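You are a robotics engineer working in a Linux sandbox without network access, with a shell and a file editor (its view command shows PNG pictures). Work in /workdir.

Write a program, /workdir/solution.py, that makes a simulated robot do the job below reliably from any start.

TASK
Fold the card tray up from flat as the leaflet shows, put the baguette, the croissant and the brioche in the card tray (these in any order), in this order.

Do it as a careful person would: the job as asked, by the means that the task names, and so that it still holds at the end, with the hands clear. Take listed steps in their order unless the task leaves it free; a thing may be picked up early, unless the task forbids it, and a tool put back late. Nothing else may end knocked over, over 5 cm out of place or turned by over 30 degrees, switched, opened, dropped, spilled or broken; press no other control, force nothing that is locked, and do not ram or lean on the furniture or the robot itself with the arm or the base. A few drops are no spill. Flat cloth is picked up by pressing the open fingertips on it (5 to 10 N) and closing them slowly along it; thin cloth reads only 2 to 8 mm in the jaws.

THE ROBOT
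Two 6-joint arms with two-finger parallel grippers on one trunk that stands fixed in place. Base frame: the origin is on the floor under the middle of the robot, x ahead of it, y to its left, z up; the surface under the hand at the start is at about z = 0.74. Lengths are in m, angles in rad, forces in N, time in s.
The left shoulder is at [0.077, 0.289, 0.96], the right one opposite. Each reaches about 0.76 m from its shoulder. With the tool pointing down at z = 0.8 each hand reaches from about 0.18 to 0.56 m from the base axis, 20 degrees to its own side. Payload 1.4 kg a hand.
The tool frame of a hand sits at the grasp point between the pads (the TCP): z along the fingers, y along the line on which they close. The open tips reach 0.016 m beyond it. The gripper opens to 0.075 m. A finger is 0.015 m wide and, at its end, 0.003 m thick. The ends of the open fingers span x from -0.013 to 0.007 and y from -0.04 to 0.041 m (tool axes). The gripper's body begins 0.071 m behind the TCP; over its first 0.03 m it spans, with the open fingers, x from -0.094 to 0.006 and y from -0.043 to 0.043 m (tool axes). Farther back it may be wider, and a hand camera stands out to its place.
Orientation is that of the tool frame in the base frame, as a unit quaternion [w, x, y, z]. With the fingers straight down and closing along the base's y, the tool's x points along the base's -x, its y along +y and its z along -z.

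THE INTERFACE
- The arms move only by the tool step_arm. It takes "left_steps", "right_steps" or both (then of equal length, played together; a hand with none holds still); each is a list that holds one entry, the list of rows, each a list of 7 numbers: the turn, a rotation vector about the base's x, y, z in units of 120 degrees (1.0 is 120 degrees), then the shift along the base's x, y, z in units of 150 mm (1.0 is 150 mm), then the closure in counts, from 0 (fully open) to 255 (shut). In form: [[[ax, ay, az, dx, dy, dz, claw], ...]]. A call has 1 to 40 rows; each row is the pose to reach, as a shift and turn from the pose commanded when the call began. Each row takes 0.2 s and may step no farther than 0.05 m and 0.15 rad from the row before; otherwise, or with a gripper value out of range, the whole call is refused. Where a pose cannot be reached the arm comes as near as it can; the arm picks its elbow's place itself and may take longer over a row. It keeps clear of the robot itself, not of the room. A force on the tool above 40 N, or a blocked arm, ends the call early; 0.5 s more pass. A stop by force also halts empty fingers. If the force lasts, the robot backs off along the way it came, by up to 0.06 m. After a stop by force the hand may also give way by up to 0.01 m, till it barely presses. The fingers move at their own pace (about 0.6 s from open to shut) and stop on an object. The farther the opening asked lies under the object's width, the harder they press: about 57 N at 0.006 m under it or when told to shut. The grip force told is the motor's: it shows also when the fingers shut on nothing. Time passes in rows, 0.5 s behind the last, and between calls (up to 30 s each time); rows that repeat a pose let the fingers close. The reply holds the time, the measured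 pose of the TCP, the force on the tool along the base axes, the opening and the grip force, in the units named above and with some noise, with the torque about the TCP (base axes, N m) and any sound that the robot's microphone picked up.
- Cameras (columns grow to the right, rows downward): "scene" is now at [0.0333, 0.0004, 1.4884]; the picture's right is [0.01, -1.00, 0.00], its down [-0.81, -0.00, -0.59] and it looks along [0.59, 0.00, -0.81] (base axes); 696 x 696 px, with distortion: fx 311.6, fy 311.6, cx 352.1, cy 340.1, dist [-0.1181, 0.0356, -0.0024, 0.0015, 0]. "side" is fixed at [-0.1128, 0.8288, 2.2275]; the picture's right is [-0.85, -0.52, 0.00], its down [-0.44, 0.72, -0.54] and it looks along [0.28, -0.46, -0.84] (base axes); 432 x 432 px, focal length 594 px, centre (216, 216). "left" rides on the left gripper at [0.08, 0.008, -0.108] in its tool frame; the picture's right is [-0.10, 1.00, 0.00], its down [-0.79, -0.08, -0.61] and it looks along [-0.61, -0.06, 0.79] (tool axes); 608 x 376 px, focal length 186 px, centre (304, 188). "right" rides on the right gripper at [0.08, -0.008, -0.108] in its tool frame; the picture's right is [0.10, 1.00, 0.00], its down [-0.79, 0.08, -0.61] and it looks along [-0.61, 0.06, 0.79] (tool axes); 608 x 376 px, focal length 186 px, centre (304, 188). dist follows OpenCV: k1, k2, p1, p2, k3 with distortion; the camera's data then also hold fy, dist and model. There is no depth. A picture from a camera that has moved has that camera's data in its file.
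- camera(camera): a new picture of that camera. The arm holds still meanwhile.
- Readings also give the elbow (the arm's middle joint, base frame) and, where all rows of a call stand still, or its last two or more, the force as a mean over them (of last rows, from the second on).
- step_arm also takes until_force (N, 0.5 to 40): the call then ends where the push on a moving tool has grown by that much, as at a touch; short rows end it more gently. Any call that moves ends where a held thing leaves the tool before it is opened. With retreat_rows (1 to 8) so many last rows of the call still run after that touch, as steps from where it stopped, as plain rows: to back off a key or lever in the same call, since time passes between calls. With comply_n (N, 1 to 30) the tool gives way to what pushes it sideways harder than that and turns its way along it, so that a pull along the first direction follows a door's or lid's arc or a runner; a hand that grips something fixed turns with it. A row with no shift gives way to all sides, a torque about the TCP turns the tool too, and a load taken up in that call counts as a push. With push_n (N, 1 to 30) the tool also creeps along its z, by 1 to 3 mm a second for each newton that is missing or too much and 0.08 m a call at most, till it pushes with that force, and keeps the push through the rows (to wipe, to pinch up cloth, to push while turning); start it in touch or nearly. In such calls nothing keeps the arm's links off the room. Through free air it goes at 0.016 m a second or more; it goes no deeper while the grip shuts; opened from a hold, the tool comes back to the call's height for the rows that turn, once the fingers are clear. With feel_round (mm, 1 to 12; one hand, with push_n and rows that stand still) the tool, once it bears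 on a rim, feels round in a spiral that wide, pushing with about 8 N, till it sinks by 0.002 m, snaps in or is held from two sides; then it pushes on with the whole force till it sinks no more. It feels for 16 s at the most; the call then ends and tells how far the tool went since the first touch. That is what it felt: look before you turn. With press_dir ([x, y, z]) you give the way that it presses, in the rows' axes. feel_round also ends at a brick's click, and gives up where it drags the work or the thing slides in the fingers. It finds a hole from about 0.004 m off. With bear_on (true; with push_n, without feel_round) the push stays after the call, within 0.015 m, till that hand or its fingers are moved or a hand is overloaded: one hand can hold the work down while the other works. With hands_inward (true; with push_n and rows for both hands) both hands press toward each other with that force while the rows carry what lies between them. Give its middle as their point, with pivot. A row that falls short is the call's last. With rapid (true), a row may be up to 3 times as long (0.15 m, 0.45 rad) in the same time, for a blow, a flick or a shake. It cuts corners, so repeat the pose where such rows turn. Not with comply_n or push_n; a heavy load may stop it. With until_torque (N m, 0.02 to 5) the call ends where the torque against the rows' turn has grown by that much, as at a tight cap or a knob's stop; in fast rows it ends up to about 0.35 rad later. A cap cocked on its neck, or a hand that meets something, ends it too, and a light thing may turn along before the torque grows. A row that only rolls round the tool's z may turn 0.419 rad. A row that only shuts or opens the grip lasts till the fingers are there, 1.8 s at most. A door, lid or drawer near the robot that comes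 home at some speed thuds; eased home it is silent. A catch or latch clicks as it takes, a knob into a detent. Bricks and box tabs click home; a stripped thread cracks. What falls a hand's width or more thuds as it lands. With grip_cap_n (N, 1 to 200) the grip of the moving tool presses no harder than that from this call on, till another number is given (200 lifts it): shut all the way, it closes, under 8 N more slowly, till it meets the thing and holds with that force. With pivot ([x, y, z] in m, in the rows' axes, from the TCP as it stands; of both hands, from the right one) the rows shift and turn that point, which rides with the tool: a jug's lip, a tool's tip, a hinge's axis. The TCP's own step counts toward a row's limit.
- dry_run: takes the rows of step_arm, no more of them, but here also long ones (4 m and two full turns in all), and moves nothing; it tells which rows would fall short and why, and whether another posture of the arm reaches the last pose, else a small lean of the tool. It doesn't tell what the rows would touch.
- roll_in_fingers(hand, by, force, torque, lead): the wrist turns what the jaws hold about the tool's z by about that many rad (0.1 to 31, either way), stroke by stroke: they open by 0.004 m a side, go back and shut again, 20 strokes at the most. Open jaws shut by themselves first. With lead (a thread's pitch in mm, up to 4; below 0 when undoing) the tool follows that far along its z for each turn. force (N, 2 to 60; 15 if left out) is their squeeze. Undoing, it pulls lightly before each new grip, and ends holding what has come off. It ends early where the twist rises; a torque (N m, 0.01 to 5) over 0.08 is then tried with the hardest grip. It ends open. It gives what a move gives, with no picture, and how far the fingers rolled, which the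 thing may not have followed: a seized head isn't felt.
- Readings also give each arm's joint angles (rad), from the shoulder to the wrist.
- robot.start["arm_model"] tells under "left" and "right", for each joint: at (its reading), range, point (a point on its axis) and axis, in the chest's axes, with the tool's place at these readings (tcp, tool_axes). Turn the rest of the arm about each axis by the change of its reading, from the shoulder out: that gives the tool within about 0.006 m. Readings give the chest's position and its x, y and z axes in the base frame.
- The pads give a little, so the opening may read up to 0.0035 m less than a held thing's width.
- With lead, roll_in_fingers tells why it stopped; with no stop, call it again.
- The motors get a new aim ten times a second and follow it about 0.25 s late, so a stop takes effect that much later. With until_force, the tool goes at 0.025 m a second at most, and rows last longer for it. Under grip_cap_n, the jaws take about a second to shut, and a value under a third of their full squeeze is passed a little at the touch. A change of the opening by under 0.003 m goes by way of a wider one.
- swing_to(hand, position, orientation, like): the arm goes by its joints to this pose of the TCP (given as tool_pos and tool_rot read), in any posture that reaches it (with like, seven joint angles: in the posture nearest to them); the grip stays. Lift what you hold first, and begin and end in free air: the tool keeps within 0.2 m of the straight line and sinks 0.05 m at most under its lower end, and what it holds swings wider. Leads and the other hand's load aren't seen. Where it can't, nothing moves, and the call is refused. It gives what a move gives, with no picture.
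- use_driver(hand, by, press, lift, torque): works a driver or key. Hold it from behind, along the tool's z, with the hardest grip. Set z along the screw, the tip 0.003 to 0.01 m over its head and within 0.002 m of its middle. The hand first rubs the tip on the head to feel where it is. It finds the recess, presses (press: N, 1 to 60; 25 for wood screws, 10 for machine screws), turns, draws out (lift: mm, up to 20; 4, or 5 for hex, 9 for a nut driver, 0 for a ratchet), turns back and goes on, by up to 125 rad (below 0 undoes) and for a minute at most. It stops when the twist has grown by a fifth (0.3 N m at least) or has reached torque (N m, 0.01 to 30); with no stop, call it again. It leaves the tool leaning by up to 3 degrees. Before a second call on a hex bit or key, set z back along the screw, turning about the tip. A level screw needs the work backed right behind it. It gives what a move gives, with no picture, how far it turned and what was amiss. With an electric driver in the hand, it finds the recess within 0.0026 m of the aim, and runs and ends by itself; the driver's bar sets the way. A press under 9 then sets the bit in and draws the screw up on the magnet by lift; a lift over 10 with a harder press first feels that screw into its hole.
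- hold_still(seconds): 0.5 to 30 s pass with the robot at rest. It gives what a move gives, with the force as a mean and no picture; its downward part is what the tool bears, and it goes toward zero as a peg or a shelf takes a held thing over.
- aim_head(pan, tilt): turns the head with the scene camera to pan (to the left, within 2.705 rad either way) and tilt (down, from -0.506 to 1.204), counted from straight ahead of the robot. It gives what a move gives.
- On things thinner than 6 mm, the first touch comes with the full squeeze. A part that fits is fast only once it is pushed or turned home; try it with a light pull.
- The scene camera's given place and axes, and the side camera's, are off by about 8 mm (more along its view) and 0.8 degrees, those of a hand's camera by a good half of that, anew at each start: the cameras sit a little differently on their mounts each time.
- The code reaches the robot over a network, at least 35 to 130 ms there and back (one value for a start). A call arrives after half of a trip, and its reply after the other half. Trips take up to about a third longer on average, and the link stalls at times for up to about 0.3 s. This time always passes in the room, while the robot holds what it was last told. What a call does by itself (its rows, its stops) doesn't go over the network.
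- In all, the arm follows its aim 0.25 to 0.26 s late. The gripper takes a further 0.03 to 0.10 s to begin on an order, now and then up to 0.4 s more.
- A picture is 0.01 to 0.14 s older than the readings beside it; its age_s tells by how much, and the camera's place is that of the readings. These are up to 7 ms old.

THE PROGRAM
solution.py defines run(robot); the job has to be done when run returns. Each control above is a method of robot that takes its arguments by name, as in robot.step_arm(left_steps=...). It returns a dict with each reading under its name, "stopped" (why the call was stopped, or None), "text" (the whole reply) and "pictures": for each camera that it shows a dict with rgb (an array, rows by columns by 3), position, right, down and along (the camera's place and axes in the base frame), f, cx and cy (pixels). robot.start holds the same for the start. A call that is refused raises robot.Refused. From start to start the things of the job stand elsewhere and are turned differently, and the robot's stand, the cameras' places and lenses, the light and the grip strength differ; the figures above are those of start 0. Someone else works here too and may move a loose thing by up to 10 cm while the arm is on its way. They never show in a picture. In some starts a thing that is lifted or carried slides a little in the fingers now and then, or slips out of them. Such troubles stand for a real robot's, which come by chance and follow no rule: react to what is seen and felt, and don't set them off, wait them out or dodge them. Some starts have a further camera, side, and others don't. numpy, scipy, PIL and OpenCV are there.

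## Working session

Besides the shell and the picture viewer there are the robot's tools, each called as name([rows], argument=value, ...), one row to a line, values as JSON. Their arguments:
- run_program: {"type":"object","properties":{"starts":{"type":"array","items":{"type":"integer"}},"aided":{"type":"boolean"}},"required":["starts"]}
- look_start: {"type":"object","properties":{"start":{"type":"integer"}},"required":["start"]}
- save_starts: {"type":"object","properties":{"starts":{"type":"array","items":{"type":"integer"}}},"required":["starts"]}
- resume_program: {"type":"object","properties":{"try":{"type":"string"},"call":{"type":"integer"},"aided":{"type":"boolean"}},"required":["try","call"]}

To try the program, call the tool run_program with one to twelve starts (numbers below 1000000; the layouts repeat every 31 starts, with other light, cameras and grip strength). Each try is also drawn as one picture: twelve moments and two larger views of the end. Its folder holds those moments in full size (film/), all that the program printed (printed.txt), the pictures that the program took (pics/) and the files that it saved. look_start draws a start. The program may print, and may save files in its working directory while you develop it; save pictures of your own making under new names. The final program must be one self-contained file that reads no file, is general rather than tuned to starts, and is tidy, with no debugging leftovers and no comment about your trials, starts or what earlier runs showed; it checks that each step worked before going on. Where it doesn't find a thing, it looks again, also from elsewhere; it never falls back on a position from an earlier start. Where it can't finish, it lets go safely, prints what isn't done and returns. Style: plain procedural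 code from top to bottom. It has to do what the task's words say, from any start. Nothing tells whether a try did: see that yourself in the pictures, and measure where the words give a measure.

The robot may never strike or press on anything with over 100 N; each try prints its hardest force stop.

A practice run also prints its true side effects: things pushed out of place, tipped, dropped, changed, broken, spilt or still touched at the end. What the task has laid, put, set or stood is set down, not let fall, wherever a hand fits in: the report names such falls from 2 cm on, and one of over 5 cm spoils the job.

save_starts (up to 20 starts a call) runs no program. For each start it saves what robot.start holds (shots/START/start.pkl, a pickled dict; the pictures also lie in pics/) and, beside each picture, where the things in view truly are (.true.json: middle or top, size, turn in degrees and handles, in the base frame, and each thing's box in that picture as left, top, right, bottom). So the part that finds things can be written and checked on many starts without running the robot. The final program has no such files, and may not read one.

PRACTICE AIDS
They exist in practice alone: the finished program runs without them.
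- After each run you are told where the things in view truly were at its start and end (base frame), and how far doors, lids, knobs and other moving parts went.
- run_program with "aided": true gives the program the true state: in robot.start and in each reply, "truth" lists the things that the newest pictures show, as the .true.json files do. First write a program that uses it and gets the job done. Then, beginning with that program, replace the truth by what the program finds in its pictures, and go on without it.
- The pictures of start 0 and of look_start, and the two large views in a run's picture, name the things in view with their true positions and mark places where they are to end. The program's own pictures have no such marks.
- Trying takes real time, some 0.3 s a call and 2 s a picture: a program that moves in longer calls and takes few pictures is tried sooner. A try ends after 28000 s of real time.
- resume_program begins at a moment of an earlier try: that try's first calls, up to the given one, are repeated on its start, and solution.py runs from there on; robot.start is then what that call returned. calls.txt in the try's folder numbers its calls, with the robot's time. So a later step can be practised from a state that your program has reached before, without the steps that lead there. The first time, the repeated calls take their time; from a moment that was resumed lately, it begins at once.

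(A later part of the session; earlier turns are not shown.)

```bash
cd /workdir && wc -l src/*.py && cat b.sh && cat src/a_arm.py src/dbg.py
```

```text
  373 src/a_arm.py
  346 src/b_see.py
  532 src/c_fold.py
  245 src/d_bread.py
   55 src/dbg.py
   75 src/e_run.py
   14 src/m_a.py
    8 src/m_b.py
   19 src/m_r.py
    8 src/m_w.py
 1675 total
./mk.sh src/a_arm.py src/dbg.py src/b_see.py src/c_fold.py src/d_bread.py src/e_run.py "$@"
"""Folds the card tray from its flat blank and puts the three breads in it.

Tray frame: origin in the middle of the base, x (v) across the tray and away from the robot,
y (u) along the tray and to the left, z up. Angles are in degrees, except those of the joints.
"""
from itertools import product
from types import SimpleNamespace

import cv2
import numpy as np
from scipy.ndimage import map_coordinates
from scipy.optimize import least_squares
from scipy.spatial.transform import Rotation

A = np.array
UP = A([0, 0, 1.0])
DOWN = np.diag([-1.0, 1, -1])
SIDE = {'left': 1, 'right': -1}
OTHER = {'left': 'right', 'right': 'left'}

# The arm: link lengths, joint ranges, joint stiffness (N m/rad) and the lag that friction causes (rad).
UPPER, FORE, FORE_OFFSET, WRIST = 0.264, 0.245, 0.0603, 0.0739
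TOOL = A([0.044, 0, 0.1662])
TIP = A([0.001, 0, 0.016])
LOW = A([-2.583, -1.535, 0.035, -1.535, 0.035, -2.059])
HIGH = A([3.019, 2.059, 3.054, 1.535, 3.106, 2.059])
STIFFNESS = A([80, 80, 80, 15, 12, 10.0])
LAG = A([7, 19, 16, 17, 14, 13]) * 1e-3

# Balls that cover forearm, wrist and hand: link, centre and radius in mm.
BALLS = A([[0, -5, -7, -13, 44], [0, -2, 3, -67, 47], [0, 0, 0, -120, 35], [0, 30, 0, -180, 40],
           [0, 60, -10, -256, 66], [1, 10, -19, 21, 20], [1, -55, 2, -25, 32], [1, -71, -18, 4, 21],
           [1, 10, -7, -69, 46], [2, 3, 19, -5, 53], [3, -107, 43, -87, 4], [3, -81, -22, -103, 16],
           [3, -34, 21, -91, 14], [3, -26, -56, -86, 6], [3, 121, -15, -132, 4], [3, -29, 66, -38, 14],
           [3, -3, -60, -18, 12], [3, 56, 1, -118, 13]]) * [1, 0.001, 0.001, 0.001, 0.001]

# Kept clear round the trunk's axis, and the farthest that a pressing hand is aimed past its place.
TRUNK, STRAIN = 0.142, 0.118

# Points on the underside of the gripper's body and on its camera, in the tool frame.
HULL = A([(x, y, z) for x in np.linspace(-0.094, 0.006, 6) for y in np.linspace(-0.043, 0.043, 5)
          for z in (-0.071, -0.1, -0.13)] + [(x, y, -0.095) for x in (0.06, 0.09, 0.11) for y in (-0.025, 0.025)]
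         + [(x * t, y * t, -0.071 * t) for x in (-0.08, -0.04, 0) for y in (-0.025, 0.025) for t in (0.55, 0.8)])

S = SimpleNamespace()


class Trouble(Exception):
    """A move was stopped, or a step did not work."""


# ---------------------------------------------------------------- geometry and kinematics

def turn_of(vector):
    return Rotation.from_rotvec(vector).as_matrix()


def vector_of(R):
    return Rotation.from_matrix(R).as_rotvec()


def polar(angle):
    return A([np.cos(np.radians(angle)), np.sin(np.radians(angle))])


def bearing(x, y):
    return (np.degrees(np.arctan2(y, x)) + 60) % 360 - 60


def rx(angle):
    c, s = polar(angle)
    return A([[1, 0, 0], [0, c, -s], [0, s, c]])


def ry(angle):
    c, s = polar(angle)
    return A([[c, 0, s], [0, 1, 0], [-s, 0, c]])


def rz(angle):
    c, s = polar(angle)
    return A([[c, -s, 0], [s, c, 0], [0, 0, 1]])


def yaw_of(R):
    return np.degrees(np.arctan2(R[1, 0], R[0, 0]))


def links(hand, joints):
    """Axes and origin of the forearm, the two wrist links and the tool."""
    s, q = SIDE[hand], np.degrees(joints)
    base = rz(-s * q[0])
    fore = base @ ry(q[1] + q[2])
    wrist = fore @ ry(q[3])
    roll = wrist @ rx(-s * (q[4] - 90))
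    tool = roll @ rz(-s * q[5])
    elbow = A([0.06, s * 0.3, 0.9595]) + base @ ([0.02, 0, 0] + ry(q[1]) @ [0, 0, UPPER])
    first = elbow + fore @ [-FORE_OFFSET, 0, FORE]
    second = first + wrist @ [0, 0, WRIST]
    return [(first, fore), (second, wrist), (second, roll), (second + tool @ TOOL, tool)]


def forward(hand, joints):
    return links(hand, joints)[-1]


def inverse(hand, p, R):
    """Joint angles for a pose of the TCP, and the cosine of the elbow's bend (over 1: out of reach)."""
    s = SIDE[hand]
    w = p - R @ TOOL - [0.06, s * 0.3, 0.9595]
    heading = np.arctan2(w[1], w[0])
    local = rz(-np.degrees(heading)) @ R
    pitch = np.arctan2(local[0, 2], local[2, 2]) % (2 * np.pi)
    tilt = -np.arcsin(np.clip(local[1, 2], -1, 1))
    roll = np.radians(yaw_of(rx(-np.degrees(tilt)) @ ry(-np.degrees(pitch)) @ local))
    r, z = np.hypot(w[0], w[1]) - 0.02 - WRIST * np.sin(pitch), w[2] - WRIST * np.cos(pitch)
    lower = np.hypot(FORE, FORE_OFFSET)
    stretch = (r * r + z * z - UPPER ** 2 - lower ** 2) / (2 * UPPER * lower)
    bend = np.arccos(np.clip(stretch, -1, 1))
    shoulder = np.arctan2(r, z) - np.arctan2(lower * np.sin(bend), UPPER + lower * np.cos(bend))
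    elbow = bend + np.arctan2(FORE_OFFSET, FORE)
    return A([-s * heading, shoulder, elbow, pitch - shoulder - elbow, np.pi / 2 - s * tilt, -s * roll]), stretch


def tip_jacobian(hand, joints):
    def tip(q):
        p, R = forward(hand, q)
        return p + R @ TIP
    return (A([tip(joints + step) for step in np.eye(6) * 1e-5]) - tip(joints)).T / 1e-5


def wind_up(hand, joints, push):
    """How far the soft joints must be aimed past their place for the tip to push like this."""
    return tip_jacobian(hand, joints).T @ push / STIFFNESS if np.any(push) else np.zeros(6)


def balls(hand, joints):
    frames = A([np.c_[R * [1, SIDE[hand], 1], p] for p, R in links(hand, joints)])
    return np.einsum('kij,kj->ki', frames[BALLS[:, 0].astype(int)], np.c_[BALLS[:, 1:4], np.ones(len(BALLS))])


def shapes(hand, targets, farthest=0.88, careful=True):
    """The arm's balls at these targets, as it stands and as it is aimed; None if one is out of reach."""
    found = []
    for p, R, _, push in targets:
        joints, stretch = inverse(hand, p, R)
        for q in (joints, joints + wind_up(hand, joints, push)):
            if stretch > farthest or (q < LOW + 0.04).any() or (q > HIGH - 0.04).any():
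                return None
            found.append(balls(hand, q))
        if (np.hypot(*found[-2][:, :2].T) - BALLS[:, 4]).min() < TRUNK or careful and brushes(hand, p, R):
            return None
    return A(found)


def gap(one, other):
    apart = np.linalg.norm(one[:, None, :, None] - other[None, :, None], axis=-1)
    return (apart - BALLS[:, 4:] - BALLS[:, 4]).min()


def row(hand, p, R, claw):
    p0, R0 = S.aim[hand]
    return [*(vector_of(R @ R0.T) / np.radians(120)).tolist(), *((p - p0) / 0.15).tolist(), claw]


def passes(hand, targets, shape):
    """Whether the arm keeps clear of the robot's body at these targets, with a little to spare."""
    if (shape[..., 0] - BALLS[:, 4]).min() > 0.22:
        return True
    rows = [row(hand, A([0.36, SIDE[hand] * 0.25, 0.88]), targets[0][1], 0)]
    rows += [row(hand, p - [0.007, 0, 0], R, 0) for p, R, _, _ in targets]
    return 'body' not in S.robot.dry_run(**{hand + '_steps': [rows]})['text']


def plan(hand, rest, *works):
    """Picks an option (cost, key, targets) for the other hand and for each of this hand's works, arms apart."""
    def reachable(arm, options):
        found = [(cost, key, targets, shapes(arm, targets)) for cost, key, targets in options]
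        return [option for option in found if option[3] is not None]

    def price(option, other):
        room = gap(option[3], other[3])
        return option[0] + 100 * max(0.018 - room, 0) if room > 0.004 else np.inf

    rest, works = reachable(OTHER[hand], rest), [reachable(hand, work) for work in works]
    own = A([other[0] for other in rest])
    prices = [A([[price(option, other) for option in work] for other in rest]) for work in works]
    while rest and all(works):
        totals = own + sum(table.min(1) for table in prices)
        k = totals.argmin()
        if totals[k] == np.inf:
            break
        picks = [table[k].argmin() for table in prices]
        if not passes(OTHER[hand], *rest[k][2:]):
            own[k] = np.inf
        for table, work, pick in zip(prices, works, picks):
            if not passes(hand, *work[pick][2:]):
                table[:, pick] = np.inf
        if own[k] + sum(table[k, pick] for table, pick in zip(prices, picks)) < np.inf:
            log('plan', round(totals[k],2), rest[k][1][0], np.round(np.degrees(vector_of(rest[k][1][1]@DOWN))))  #D
            return [rest[k][1]] + [work[pick][1] for work, pick in zip(works, picks)]
        log('plan: body')  #D
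    raise Trouble('the two hands cannot both reach the tray')


# ---------------------------------------------------------------- moving

def keep(reply):
    if 'left_tool_pos' in reply:
        S.last = reply
    S.clicks += sum(line.count('click') for line in reply.get('text', '').splitlines() if line.startswith('heard'))
    note(reply)  #D
    return reply


def measured(hand):
    w, x, y, z = S.last[hand + '_tool_rot']
    return A(S.last[hand + '_tool_pos']), Rotation.from_quat([x, y, z, w]).as_matrix()


def opening(hand):
    return S.last[hand + '_opening']


def claw_for(width):
    return int(np.clip(round(255 * (1 - width / 0.075)), 0, 255))


def settle(hand, p, R):
    """Notes that the hand is aimed at this pose and pushes on nothing."""
    S.aim[hand] = S.goal[hand] = (A(p, float), R)
    S.push[hand], S.wound[hand] = np.zeros(3), np.zeros(6)


def check(reply):
    if reply['stopped'] or 'out of reach' in reply['text']:
        for hand in SIDE:
            settle(hand, *measured(hand))
        raise Trouble(reply['stopped'] or 'a pose is out of reach')


def swing(hand, p, R):
    x, y, z, w = Rotation.from_matrix(R).as_quat().tolist()
    like = np.insert(inverse(hand, A(p), R)[0], 2, 0).tolist()
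    reply = keep(S.robot.swing_to(hand=hand, position=A(p, float).tolist(), orientation=[w, x, y, z], like=like))
    settle(hand, p, R)
    check(reply)


def target(p, R, claw=None, push=(0, 0, 0)):
    return A(p, float), R, claw, A(push, float)


def between(a, b, count):
    turn = vector_of(b[1] @ a[1].T)
    return [(a[0] + (b[0] - a[0]) * t, turn_of(turn * t) @ a[1], b[2], a[3] + (b[3] - a[3]) * t)
            for t in np.arange(1, count + 1) / count]


def subdivide(starts, paths, step, twist, ramp, least):
    """Rows through the targets of each hand, in step with one another."""
    rows = {hand: [starts[hand]] for hand in paths}
    for targets in zip(*paths.values()):
        legs = {hand: (rows[hand][-1], (p, R, rows[hand][-1][2] if claw is None else claw, push))
                for hand, (p, R, claw, push) in zip(paths, targets)}
        count = max(max(np.linalg.norm(b[0] - a[0]) / step, np.linalg.norm(vector_of(b[1] @ a[1].T)) / twist,
                        np.linalg.norm(b[3] - a[3]) / ramp, least) for a, b in legs.values())
        for hand, (a, b) in legs.items():
            rows[hand] += between(a, b, int(np.ceil(count - 1e-6)))
    return {hand: rows[hand][1:] for hand in paths}


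def lead(hand, rows, gain):
    """Aims that make the soft, rubbing joints follow the rows and push as the rows ask."""
    now = inverse(hand, *measured(hand))[0]
    aim = inverse(hand, *S.aim[hand])[0] - S.wound[hand]
    lag, aims = LAG * gain, []
    for p, R, claw, push in rows:
        wanted = inverse(hand, p, R)[0]
        moving = abs(wanted - now) > 3e-4
        aim = np.where(moving, wanted + lag * np.sign(wanted - now), np.clip(aim, wanted - lag, wanted + lag))
        now = np.where(moving, wanted, now)
        S.wound[hand] = wind_up(hand, wanted, push)
        aims.append(target(*forward(hand, aim + S.wound[hand]), claw))
    return aims


def off_the_body(hand, aims):
    """The aims, those nearest to the robot moved out a little if the arm would meet its body."""
    room = A([(balls(hand, inverse(hand, p, R)[0])[:, 0] - BALLS[:, 4]).min() for p, R, _, _ in aims])
    nearest = np.nonzero(room < min(room.min() + 0.02, 0.22))[0]
    for _ in range(4 if len(nearest) and min(aim[0][2] for aim in aims) < 0.87 else 0):
        rows = [row(hand, *aims[k][:3]) for k in nearest[-40:]]
        if 'body' not in S.robot.dry_run(**{hand + '_steps': [rows]})['text']:
            break
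        log('  nudge', hand, round(room.min(), 3))  #D
        for k in nearest:
            aims[k][0][0] += 0.003
    return aims


def play(paths, step=0.02, twist=0.08, ramp=3.0, least=1, gain=0.9, **options):
    """Moves hands through their targets (TCP, axes, claw, push). A hand left out keeps its push."""
    rows = subdivide({h: (*S.goal[h], S.claw[h], S.push[h]) for h in paths}, paths, step, twist, ramp, least)
    aims = subdivide({h: target(*S.aim[h], S.claw[h]) for h in paths},
                     {h: off_the_body(h, lead(h, rows[h], gain)) for h in paths}, 0.048, 0.145, 1, 1)
    for hand in paths:
        S.goal[hand], S.push[hand] = rows[hand][-1][:2], rows[hand][-1][3]
    for first in range(0, len(aims[hand]), 40):
        steps = {}
        for hand in paths:
            part = aims[hand][first:first + 40]
            steps[hand + '_steps'] = [[row(hand, *aim[:3]) for aim in part]]
            S.aim[hand], S.claw[hand] = part[-1][:2], part[-1][2]
        reply = keep(S.robot.step_arm(**steps, **options))
        if 'left the tool' in (reply['stopped'] or ''):
            bearing_down = {h: [target(*S.goal[h], push=S.push[h])] for h in SIDE if h not in paths and S.push[h].any()}
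            for hand in SIDE:
                settle(hand, *measured(hand))
            if bearing_down:
                play(bearing_down, gain=0)
            return reply
        check(reply)
    return reply


def go(hand, targets, **how):
    return play({hand: targets}, **how)


def travel(hand, targets):
    return go(hand, targets, step=0.04, twist=0.13)


def picture(camera):
    return {**keep(S.robot.camera(camera=camera))['pictures'][camera], 'name': camera}


def give(R, push):
    """How far the fingertip stays behind its reading when it pushes."""
    return 0.0003 * push - 0.0002 * R[:, 2] * (R[:, 2] @ push)


def on_tray(hand, place, R, claw=None, push=(0, 0, 0), point=TIP):
    """Target that brings a point of the tool to a place; place, axes and push are in the tray frame."""
    origin, T = S.frame[hand]
    push, axes = A(push, float), S.tilt[hand] @ T @ R
    return target(origin + T @ (place + give(R, push) - R @ (point - TIP)) - axes @ TIP, axes, claw, T @ push)


def axes_on_tray(hand):
    return S.frame[hand][1].T @ S.tilt[hand].T @ measured(hand)[1]


def tip_on_tray(hand, point=TIP):
    (origin, T), (p, R) = S.frame[hand], measured(hand)
    return T.T @ (p + R @ TIP - give(R, S.push[hand]) - origin) + axes_on_tray(hand) @ (point - TIP)


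def felt(hand):
    """The tip's push in the tray frame, from how far the joints stay behind their aim."""
    joints = inverse(hand, *measured(hand))[0]
    behind = inverse(hand, *S.aim[hand])[0] - joints
    behind -= np.clip(behind, -LAG / 2, LAG / 2)
    weighted = tip_jacobian(hand, joints).T / (STIFFNESS * LAG)[:, None]
    return S.frame[hand][1].T @ np.linalg.lstsq(weighted, behind / LAG, rcond=None)[0]


def pointing(hand, lean=0, pitch=0, yaw=0):
    """Fingers down and closing along the tray (yaw 90: across it), leaning to the hand's side and to the robot."""
    return ry(-pitch) @ rx(-SIDE[hand] * lean) @ rz(-SIDE[hand] * yaw) @ DOWN


import pickle
np.set_printoptions(precision=4,suppress=True,linewidth=200)
TRUTH={}; DUMP=[]
LOG=[]
def log(*a):
    if not str(a[0]).startswith('   crease'): LOG.append(' '.join(map(str,a)))
CALLS=[0]
def note(r):
    CALLS[0]+=1
    for t in r.get('truth',[]): TRUTH[t['name']]=t
    std=('t:','left_','right_','chest','head pan','stops so far','left joints allow','right joints allow')
    x=[l[:160] for l in r.get('text','').split('\n') if l and not l.startswith(std)]
    if x and 'left_tool_pos' in r and not r.get('pictures'): log('  NOTE',*x)
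def now(n): return TRUTH.get('card tray '+n,{}).get('now',np.nan)
SH={'front wall':'F','back wall':'B','right front ear':'RFe','right back ear':'RBe','left front ear':'LFe','left back ear':'LBe','right outer wall':'Ro','right wall top':'Rt','right inner wall':'Ri','left outer wall':'Lo','left wall top':'Lt','left inner wall':'Li'}
def ang(tag=''):
    T=TRUTH; t=T.get('card tray')
    if t: log('    #%d'%(CALLS[0]-1),tag,'tray',t['centre'],t['yaw'],'tilt',t['tilt'],' '.join(f"{v}={T['card tray '+k]['now']:.0f}" for k,v in SH.items() if 'card tray '+k in T and abs(T['card tray '+k]['now'])>0.5))
def angs():
    T=TRUTH; t=T.get('card tray')
    return t and ' '.join(f"{v}={T['card tray '+k]['now']:.0f}" for k,v in SH.items() if 'card tray '+k in T and abs(T['card tray '+k]['now']-S.__dict__.setdefault('said',{}).get(k,0))>1.2 and not S.said.update({k:T['card tray '+k]['now']}))
def true_angles(T):
    g=lambda n:T.get('card tray '+n,{}).get('now',0); r={}
    for a,an in((1,'back'),(-1,'front')):
        r['wall',a]=g(an+' wall')
        for b,bn in((1,'left'),(-1,'right')):
            r['ear',a,b]=g(f'{bn} {an} ear'); r['outer',b]=g(bn+' outer wall'); r['top',b]=g(bn+' wall top'); r['inner',b]=g(bn+' inner wall')
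    return r
def trayframe():
    t=TRUTH['card tray']; return A(t['centre']),rz((t['yaw']+180)%180-90)
def where(h,at=TIP): return np.round(tip_on_tray(h,at)*1000,1)
def dump(tag,h,c):
    DUMP.append(dict(tag=tag,hand=h,pic=c,meas={a:measured(a) for a in SIDE},eye=dict(S.eye),frame=dict(getattr(S,'frame',{})),truth=dict(TRUTH),angles=dict(S.angle),tilt=dict(S.tilt),loading=S.loading,unsure=set(S.unsure)))
def flush(): pickle.dump(DUMP,open('dump.pkl','wb')); open('log.txt','w').write('\n'.join(LOG)+'\n')

def resume(robot,walls=(1,-1),ears=(),ends=(),eye={}):
    begin(robot); S.eye.update(eye); S.loading=len(ends)==2
    for h in SIDE: swing(h, measured(h)[0]+0.01*UP, measured(h)[1])
    for a in walls: S.angle['wall',a]=85; S.standing.add(('wall',a))
    for b in ears: S.angle['ear',1,b]=S.angle['ear',-1,b]=85; S.standing.add(('ears',b))
    for b in ends: S.angle.update({(name, b): 90 for name in ('outer', 'top', 'inner')})
    survey()
    if eye:
        travel('left', [on_tray('left', A([0, 0, z]), S.tray[1].T @ pointing('left', 15, 10), 0) for z in (0.13, 0.07)])
        c=picture('left'); view=fit_tray(c, eye_pose('left'), tip_on_tray('left'), [0.04] * 3 + [0.01] * 3, 40)[0]
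        (p, R), (axes, place), T = measured('left'), S.eye['left'], S.frame['left'][1]; true = view[0].T @ axes
        S.tilt['left'] = R @ (T @ true).T; S.bias=(p + R @ TIP - T @ (view[1] + true @ (TIP - place))-S.tray[0])*[1,1,0]; log('bias',S.bias)
    else: first_look()
    survey()
    ang('resumed')

def seen_picture(guess):
    top,value,poly=S.seen; i,j=((CORNER-guess[:2])/CELL).astype(int)
    im=cv2.polylines(np.uint8(top[...,::-1]).copy(),[np.int32((CORNER-poly)[:,::-1]/CELL)],True,(0,255,0)); cut=(slice(max(i-60,0),i+60),slice(j-60,j+60))
    cv2.imwrite('see_%03d.png'%CALLS[0],np.hstack([im[cut],np.uint8(np.dstack([value[cut]*255]*3))]))
```

```bash
cd /workdir && cat src/b_see.py
```

```text
# ---------------------------------------------------------------- the tray's shape

# Creases: long walls at v = WALL, ears at u = EAR, end walls at u = END, their tops and inner walls beyond.
WALL, EAR, END, TOP, INNER = 0.0885, 0.1084, 0.1108, 0.1548, 0.1597
HEIGHT, FLAP = 0.0442, 0.0918


def outline(corners, a=1, b=1):
    """Points 4 mm apart round a panel of the flat blank."""
    corners = A(corners) * [a, b]
    sides = [np.linspace(p, q, int(np.linalg.norm(q - p) / 0.004) + 1, endpoint=False)
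             for p, q in zip(corners, np.roll(corners, -1, 0))]
    return np.insert(np.vstack(sides), 2, 0.001, axis=1)


def oblong(v0, v1, u0, u1):
    return [(v0, u0), (v1, u0), (v1, u1), (v0, u1)]


def make_panels():
    """Each panel's outline and its creases (name, axis, side, place), from the outermost to the base."""
    ear = [(0.091, EAR), (0.1311, EAR), (0.1271, 0.168), (0.114, 0.1933), (0.095, 0.1933), (0.091, 0.189)]
    panels = {'base': (outline(oblong(-WALL, WALL, -END, END)), [])}
    for a, b in product((1, -1), repeat=2):
        wall, outer, top = (('wall', a), 0, a, WALL), (('outer', b), 1, b, END), (('top', b), 1, b, TOP)
        panels['slot', a, b] = outline(oblong(0.029, 0.066, 0.1043, 0.1083), a, b), []
        panels['wall', a] = outline(oblong(WALL, WALL + HEIGHT, -EAR, EAR), a), [wall]
        panels['ear', a, b] = outline(ear, a, b), [(('ear', a, b), 1, b, EAR), wall]
        panels['outer', b] = outline(oblong(-0.0895, 0.0895, END, TOP), 1, b), [outer]
        panels['top', b] = outline(oblong(-0.0875, 0.0875, TOP, INNER), 1, b), [top, outer]
        panels['inner', b] = (outline([(-0.087, INNER), (0.087, INNER), (0.0839, 0.2026), (-0.0839, 0.2026)], 1, b),
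                              [(('inner', b), 1, b, INNER), top, outer])
    return dict(sorted(panels.items(), key=lambda item: len(item[1][1])))


PANELS = make_panels()


def known():
    """The panels that are not in the midst of being folded."""
    return [name for name, (_, creases) in PANELS.items() if not any(crease[0] in S.unsure for crease in creases)]


def folded(name, angles):
    points, creases = PANELS[name][0].copy(), PANELS[name][1]
    for crease, axis, side, place in creases:
        (c, s), out, z = polar(angles.get(crease, 0)), side * points[:, axis] - place, points[:, 2]
        points[:, axis], points[:, 2] = side * (place + c * out - s * z), s * out + c * z
    return points


# ---------------------------------------------------------------- seeing

def camera_pose(c):
    U, _, V = np.linalg.svd(A([c['right'], c['down'], c['along']], float))
    return U @ V, A(c['position'], float)


def project(c, points, pose=None):
    R, t = pose or camera_pose(c)
    X = (A(points) - t) @ R.T
    depth = np.maximum(X[..., 2], 1e-3)
    x, y = np.clip(X[..., 0] / depth, -3, 3), np.clip(X[..., 1] / depth, -3, 3)
    if 'dist' in c:
        k1, k2, p1, p2, k3 = c['dist']
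        r2 = x * x + y * y
        g = 1 + r2 * (k1 + r2 * (k2 + r2 * k3))
        x, y = x * g + 2 * p1 * x * y + p2 * (r2 + 2 * x * x), y * g + p1 * (r2 + 2 * y * y) + 2 * p2 * x * y
    return np.stack([c['cx'] + c['f'] * x, c['cy'] + c.get('fy', c['f']) * y], -1)


def sample(image, at, outside=0):
    return map_coordinates(image, [at[..., 1], at[..., 0]], order=1, cval=outside)


def silhouette(c, pose, angles, names=PANELS, border=0):
    """Where the tray should look like card. Its outside does so only by its hue: it takes on some colour from the table."""
    mask, faces = np.zeros(A(c['rgb'].shape[:2]) + 2 * border, np.uint8), []
    for name in names:
        points = folded(name, angles)
        middle = points.mean(0)
        normal = np.cross(points[0] - middle, points[len(points) // 4] - middle)
        steep = abs(normal[2]) < 0.7 * np.linalg.norm(normal)
        outside = steep and (normal[:2] @ middle[:2]) * (normal @ (pose[1] - middle)) > 0
        faces.append((steep / np.linalg.norm(pose[1] - middle), points, int(S.loading or name[0] != 'slot' and not outside)))
    for _, points, white in sorted(faces, key=lambda face: face[0]):
        cv2.fillPoly(mask, [np.int32((project(c, points, pose) + border) * 16)], white, shift=4)
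    return mask.astype(np.float32)


def white_of(rgb, mask):
    inside = rgb[mask > 0].astype(np.float32)
    if len(inside) < 200:
        raise Trouble('the tray is not in view')
    return np.median(inside[inside[:, 2] >= np.percentile(inside[:, 2], 70)], 0)


def warmth(tint):
    return (tint[..., 0] - tint[..., 2]) / (tint[..., 0] + tint[..., 2] + 0.05)


def materials(c):
    """How much each pixel looks like card and like wood, and a level that steps from the one to the other.

    The finished tray is dim and takes on some of the bread's colour, so there only the hue tells.
    """
    tint = c['rgb'] / c['white']
    hue = warmth(tint)
    if S.loading:
        wood = np.clip((hue - 0.15) / 0.07, 0, 1)
        return 1 - wood, wood * (hue < 0.36), -2 * np.clip(hue, 0.1, 0.26)
    wood = np.clip((hue - 0.07) / 0.08, 0, 1)
    return (1 - wood) * np.clip((tint[..., 2] - 0.3) / 0.15, 0, 1), wood, tint[..., 2] - 0.45 * tint[..., 0]


def crust(rgb, white):
    """How much each pixel looks like bread, which is redder than the wood."""
    redness = np.log((rgb[..., 0] / white[0] + 0.04) / (rgb[..., 2] / white[2] + 0.04))
    return np.float32(np.clip((redness - np.median(redness[redness > 0.25]) - 0.1) / 0.15, 0, 1))


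def slide(c, pose, angles, evidence, reach):
    """The camera's pose, turned so that the tray's silhouette covers the most card and the least wood."""
    mask = cv2.resize(silhouette(c, pose, angles, border=reach), None, fx=0.5, fy=0.5, interpolation=cv2.INTER_AREA)
    score = cv2.matchTemplate(mask, cv2.resize(evidence, None, fx=0.5, fy=0.5), cv2.TM_CCORR)
    shift = 2 * A(cv2.minMaxLoc(score)[3]) - reach
    return turn_of(A([shift[1], -shift[0], 0]) / c['f'] * 0.8) @ pose[0], pose[1]


def edges(c, pose, angles, wood, level, reach):
    """For the outline points on the silhouette: which they are, where the edge is seen, and its normal."""
    mask = silhouette(c, pose, angles)
    shape = [folded(name, angles) for name in known()]
    points, ahead = np.vstack(shape), np.vstack([np.roll(part, -1, 0) for part in shape])
    at, way = project(c, points, pose), project(c, ahead, pose) - project(c, points, pose)
    way /= np.linalg.norm(way, axis=1, keepdims=True) + 1e-9
    normal = way[:, ::-1] * [1, -1]
    side = np.round(sample(mask, at - 2 * normal, np.nan) - sample(mask, at + 2 * normal, np.nan))
    index = np.nonzero((abs(side) == 1) & ((points - pose[1]) @ pose[0][2] > 0.03))[0]
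    at, way, normal = at[index], way[index], normal[index] * side[index, None]
    steps = np.arange(-reach - 1.5, reach + 1.6, 0.5)
    line = at[:, None] + steps[:, None] * normal[:, None]
    profile = sum(sample(level, line + k * way[:, None], np.nan) for k in (-1, 0, 1)) / 3
    parts = (sample(wood, line + normal[:, None])[:, 4:] > 0.4) & (sample(wood, line - 1.5 * normal[:, None])[:, :-4] < 0.9)
    drop = np.nan_to_num(profile[:, :-4] - profile[:, 4:]) * parts
    rows, best = np.arange(len(index)), np.clip(drop.argmax(1), 1, drop.shape[1] - 2)
    a, b, d = (drop[rows, best + k] for k in (-1, 0, 1))
    offset = steps[best + 2] + 0.25 * np.clip((a - d) / np.minimum(a - 2 * b + d, -1e-6), -2, 2)
    good = b > 0.08
    return index[good], (at + offset[:, None] * normal)[good], normal[good]


def fit_tray(c, pose, pivot, spread, reach, hidden=()):
    """The camera's pose in the tray frame and the creases' angles, or None.

    The camera may turn about the pivot and shift by about spread. What the hidden shapes cover is left out.
    """
    c['white'] = white_of(c['rgb'], silhouette(c, pose, S.angle))
    card, wood, level = materials(c)
    for points, image in product(hidden, (card, wood)):
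        cv2.fillConvexPoly(image, np.int32(hull_of(project(c, points, pose))), 0)
    loose = [name for name, angle in S.angle.items() if name[0] in ('wall', 'ear') and angle and not S.loading]

    def guess(x):
        Q = turn_of(x[:3])
        return (pose[0] @ Q.T, pivot + Q @ (pose[1] - pivot) + x[3:6]), {
            **S.angle, **{name: S.angle[name] + change for name, change in zip(loose, x[6:])}}

    def misses(x):
        view, bent = guess(x)
        points = np.vstack([folded(name, bent) for name in known()])[index]
        return np.sum((project(c, points, view) - seen) * normal, 1)

    def cost(x):
        miss = misses(x) / softness
        return np.r_[np.sign(miss) * np.sqrt(np.log1p(miss ** 2)), x / scale]

    scale = np.r_[spread, [5] * len(loose)]
    x, view = np.zeros(len(scale)), slide(c, pose, S.angle, np.float32(0.4 * card - wood), reach)
    for width, softness in ((10, 5), (10, 1.7), (7, 1.2), (4, 0.7), (2.5, 0.5)):
        index, seen, normal = edges(c, view, guess(x)[1], wood, level, width)
        x = least_squares(cost, x, x_scale=scale, max_nfev=12).x
        view = guess(x)[0]
    mask = cv2.erode(silhouette(c, *guess(x), known()), np.ones((5, 5)))
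    log('   fit',(abs(misses(x)) < 1).sum(),len(index),round(float((mask * wood).sum() / (mask * card).sum()),3),np.degrees(x[:3]).round(1),(x[3:6]*1000).round(1),x[6:].round())  #D
    S.dbg=guess(x),seen  #D
    if (abs(misses(x)) < 1).sum() < (120 if c['name'] == 'scene' else 40) or (mask * wood).sum() > (1.5 if S.loading else 0.06) * (mask * card).sum():
        return None
    return guess(x)


def apex(rgb, guess):
    """The pixel at the end of a dark finger that points up in the picture."""
    x, y = int(guess[0]) - 25, int(guess[1]) - 25
    patch = cv2.resize(rgb[y:y + 55, x:x + 50].max(2).astype(np.float32), None, fx=6, fy=6, interpolation=cv2.INTER_CUBIC)
    dark = patch < (np.percentile(patch[-40:], 10) + np.percentile(patch[:90], 50)) / 2
    labels = cv2.connectedComponents(dark.astype(np.uint8))[1]
    rows, columns = np.nonzero(labels == np.bincount(labels[-3], dark[-3]).argmax())
    return A([x, y]) + (A([columns[rows < rows.min() + 9].mean(), rows.min()]) + 0.5) / 6 - 0.5


def calibrate(hand):
    """Finds where the camera sits on the hand from the open fingertips in its pictures."""
    (p, R), shots = S.goal[hand], []
    for offset in (0.014, -0.014, 0):
        go(hand, [target(p + [0, offset, 0], R, 0)], least=3)
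        shots.append(picture(hand))
    c, brightest = shots[-1], np.max([shot['rgb'] for shot in shots], 0)
    (p, R), (axes, place) = measured(hand), camera_pose(c)
    axes, place = axes @ R, R.T @ (place - p)
    tips = A([[0.006, side * (opening(hand) / 2 + 0.002), 0.016] for side in (-1, 1)])
    seen = A([apex(brightest, guess) for guess in project(c, tips, (axes, place))])
    shift = least_squares(lambda x: (project(c, tips, (axes, place + x)) - seen).ravel(), np.zeros(3), x_scale=0.001).x
    log('calib', hand, shift)  #D
    S.eye[hand] = axes, place + shift * (np.linalg.norm(shift) < 0.016)
    return c


def eye_pose(hand):
    """The hand camera's pose in the tray frame."""
    (axes, place), R = S.eye[hand], axes_on_tray(hand)
    return axes @ R.T, tip_on_tray(hand) + R @ (place - TIP)


def locate(hand, hidden=()):
    """Finds, with the hand's camera, where the tray lies by this hand's readings and how they tilt the tool."""
    c = picture(hand) if hand in S.eye else calibrate(hand)
    spread = [0.005] * 6 if hand in S.white else [0.04] * 3 + [0.01] * 3
    if S.loading:
        spread = [0.003] * 3 + [0.005, 0.005, 0.001]
    dump('locate', hand, c)  #D
    fit = fit_tray(c, eye_pose(hand), tip_on_tray(hand), spread, 40, hidden)
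    if fit is None:
        raise Trouble('the tray is not where it was')
    view, S.white[hand] = fit[0], c['white']
    (p, R), (axes, place), T = measured(hand), S.eye[hand], S.frame[hand][1]
    true = view[0].T @ axes
    S.tilt[hand] = R @ (T @ true).T
    S.frame[hand] = p + R @ TIP - T @ (view[1] + true @ (TIP - place)), T
    if not S.loading:
        S.height[hand] = S.frame[hand][0][2] - S.tray[0][2]
    log('  locate', hand, S.frame[hand][0], np.degrees(vector_of(S.tilt[hand])).round(1))  #D
    return c


# ---------------------------------------------------------------- the table from the head camera

TABLE, CELL, CORNER, CELLS = 0.74, 0.0025, A([1.0, 0.8]), (360, 600)
GRID = CORNER - np.moveaxis(np.indices(CELLS), 0, -1) * CELL
ANYWHERE = (0, 0), np.inf
BOARD = A(oblong(-0.12, 0.12, -0.105, 0.105))


def top_view(c, z, pose=None):
    """The picture laid on the level z: rows run toward the robot, columns to its right."""
    pixels = project(c, np.insert(GRID, 2, z, axis=2), pose).astype(np.float32)
    return cv2.remap(c['rgb'], pixels[..., 0], pixels[..., 1], cv2.INTER_LINEAR).astype(np.float32)


def turned(polygon, yaw):
    return polygon @ rz(yaw)[:2, :2].T


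def disk(radius):
    return cv2.getStructuringElement(cv2.MORPH_ELLIPSE, (2 * radius + 1, 2 * radius + 1))


def hull_of(points):
    return cv2.convexHull(np.float32(points[:, :2]))[:, 0]


def footprint(angles):
    """The tray's outline from above when it is folded by these angles."""
    return hull_of(np.vstack([folded(name, angles) for name in PANELS]))


def search(value, polygon, yaws, rim, near):
    """Score, place and turn at which the value just inside the polygon most exceeds that just outside."""
    half, best = int(np.linalg.norm(polygon, axis=1).max() / CELL) + rim + 2, (-np.inf,)
    far = np.linalg.norm(GRID - near[0], axis=2) > near[1]
    for yaw in yaws:
        inside = np.zeros((2 * half + 1, 2 * half + 1), np.uint8)
        cv2.fillPoly(inside, [np.int32((half - turned(polygon, yaw)[:, ::-1] / CELL) * 16)], 1, shift=4)
        inner, outer = inside - cv2.erode(inside, disk(rim)), cv2.dilate(inside, disk(rim)) - inside
        score = cv2.filter2D(value, -1, inner / inner.sum() - outer / outer.sum(), borderType=cv2.BORDER_REPLICATE)
        score[far] = -1
        if score.max() > best[0]:
            best = float(score.max()), GRID.reshape(-1, 2)[score.argmax()], yaw
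    return best


def find_shape(value, polygon, near=ANYWHERE):
    yaw = search(value, polygon, range(-90, 90, 6), 5, near)[2]
    return search(value, polygon, range(yaw - 5, yaw + 6), 3, near)


def parking(hand):
    return A([0.2, SIDE[hand] * 0.5, 0.92]), rz(SIDE[hand] * 30) @ DOWN


def park(hand):
    p, R = S.goal[hand]
    if np.linalg.norm(p - parking(hand)[0]) > 0.01:
        travel(hand, [target([*p[:2], max(p[2], 0.88)], R), target(*parking(hand))])


def survey():
    """Finds the tray, the table's front edge and the bread board, with both hands out of the way."""
    for hand in SIDE:
        park(hand)
    for pan, tilt in ((0, 0), (0.25, 0.1), (-0.25, -0.1), (0, 0.2)):
        if pan or tilt or S.head_turned:
            keep(S.robot.aim_head(pan=pan, tilt=0.94 + tilt))
            S.head_turned = bool(pan or tilt)
        c = picture('scene')
        dump('scene', None, c)  #D
        c['position'] = A(c['position']) + S.bias
        top, (axes, place) = np.log(top_view(c, TABLE + 0.03 * S.loading) + 8), camera_pose(c)
        top -= np.median(top[100:280, 150:450], (0, 1))
        pale, grey = np.clip(top[..., 2], 0, 0.7), np.clip(top[..., 2] - top[..., 0], 0, 0.4)
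        near = (S.tray[0][:2], 0.17 + 0.5 * abs(tilt)) if S.tray else ANYWHERE
        _, origin, yaw = find_shape(grey + pale * (not S.loading), footprint(S.angle), near)
        origin, T = np.r_[origin, TABLE + 0.001], rz(yaw)
        spread = [0.002, 0.002, 0.1, 0.03, 0.03, 0.0002 if S.tray else 0.008]
        fit = fit_tray(c, (axes @ T, T.T @ (place - origin)), np.zeros(3), spread, 16)
        if fit is not None:
            break
    else:
        raise Trouble('the tray is not to be seen')
    view = fit[0]
    T = axes.T @ view[0]
    origin = place - T @ view[1]
    c['position'] += UP * (TABLE + 0.001 - origin[2])
    if not S.tray:
        S.bias[2] = TABLE + 0.001 - origin[2]
    S.tray = np.r_[origin[:2], TABLE + 0.001], rz(yaw_of(T))
    S.frame = {hand: (S.tray[0] + S.height[hand] * UP, S.tray[1]) for hand in SIDE}
    wood = np.clip(warmth(top_view(c, TABLE) / c['white']), 0, 0.3)[:, 170:470]
    S.edge = CORNER[0] - CELL * (np.sort(wood[220:-4] - wood[224:], 1)[:, 120:280].mean(1).argmax() + 221.5)
    top = top_view(c, TABLE + 0.012)
    red = np.log(top[..., 0] + 5)
    dark = np.clip(np.median(red[warmth(top / c['white']) > 0.3]) - red, 0.1, 0.6)
    S.board = find_shape(np.maximum(np.float32(dark * (1 + (warmth(top / c['white']) > 0.03))), crust(top, c['white'])), BOARD)[1:]
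    log('survey', S.tray[0], round(yaw_of(T), 1), 'edge', round(S.edge, 3), 'board', S.board, TRUTH.get('wooden bread board', {}).get('centre')); ang()  #D
    return c
```

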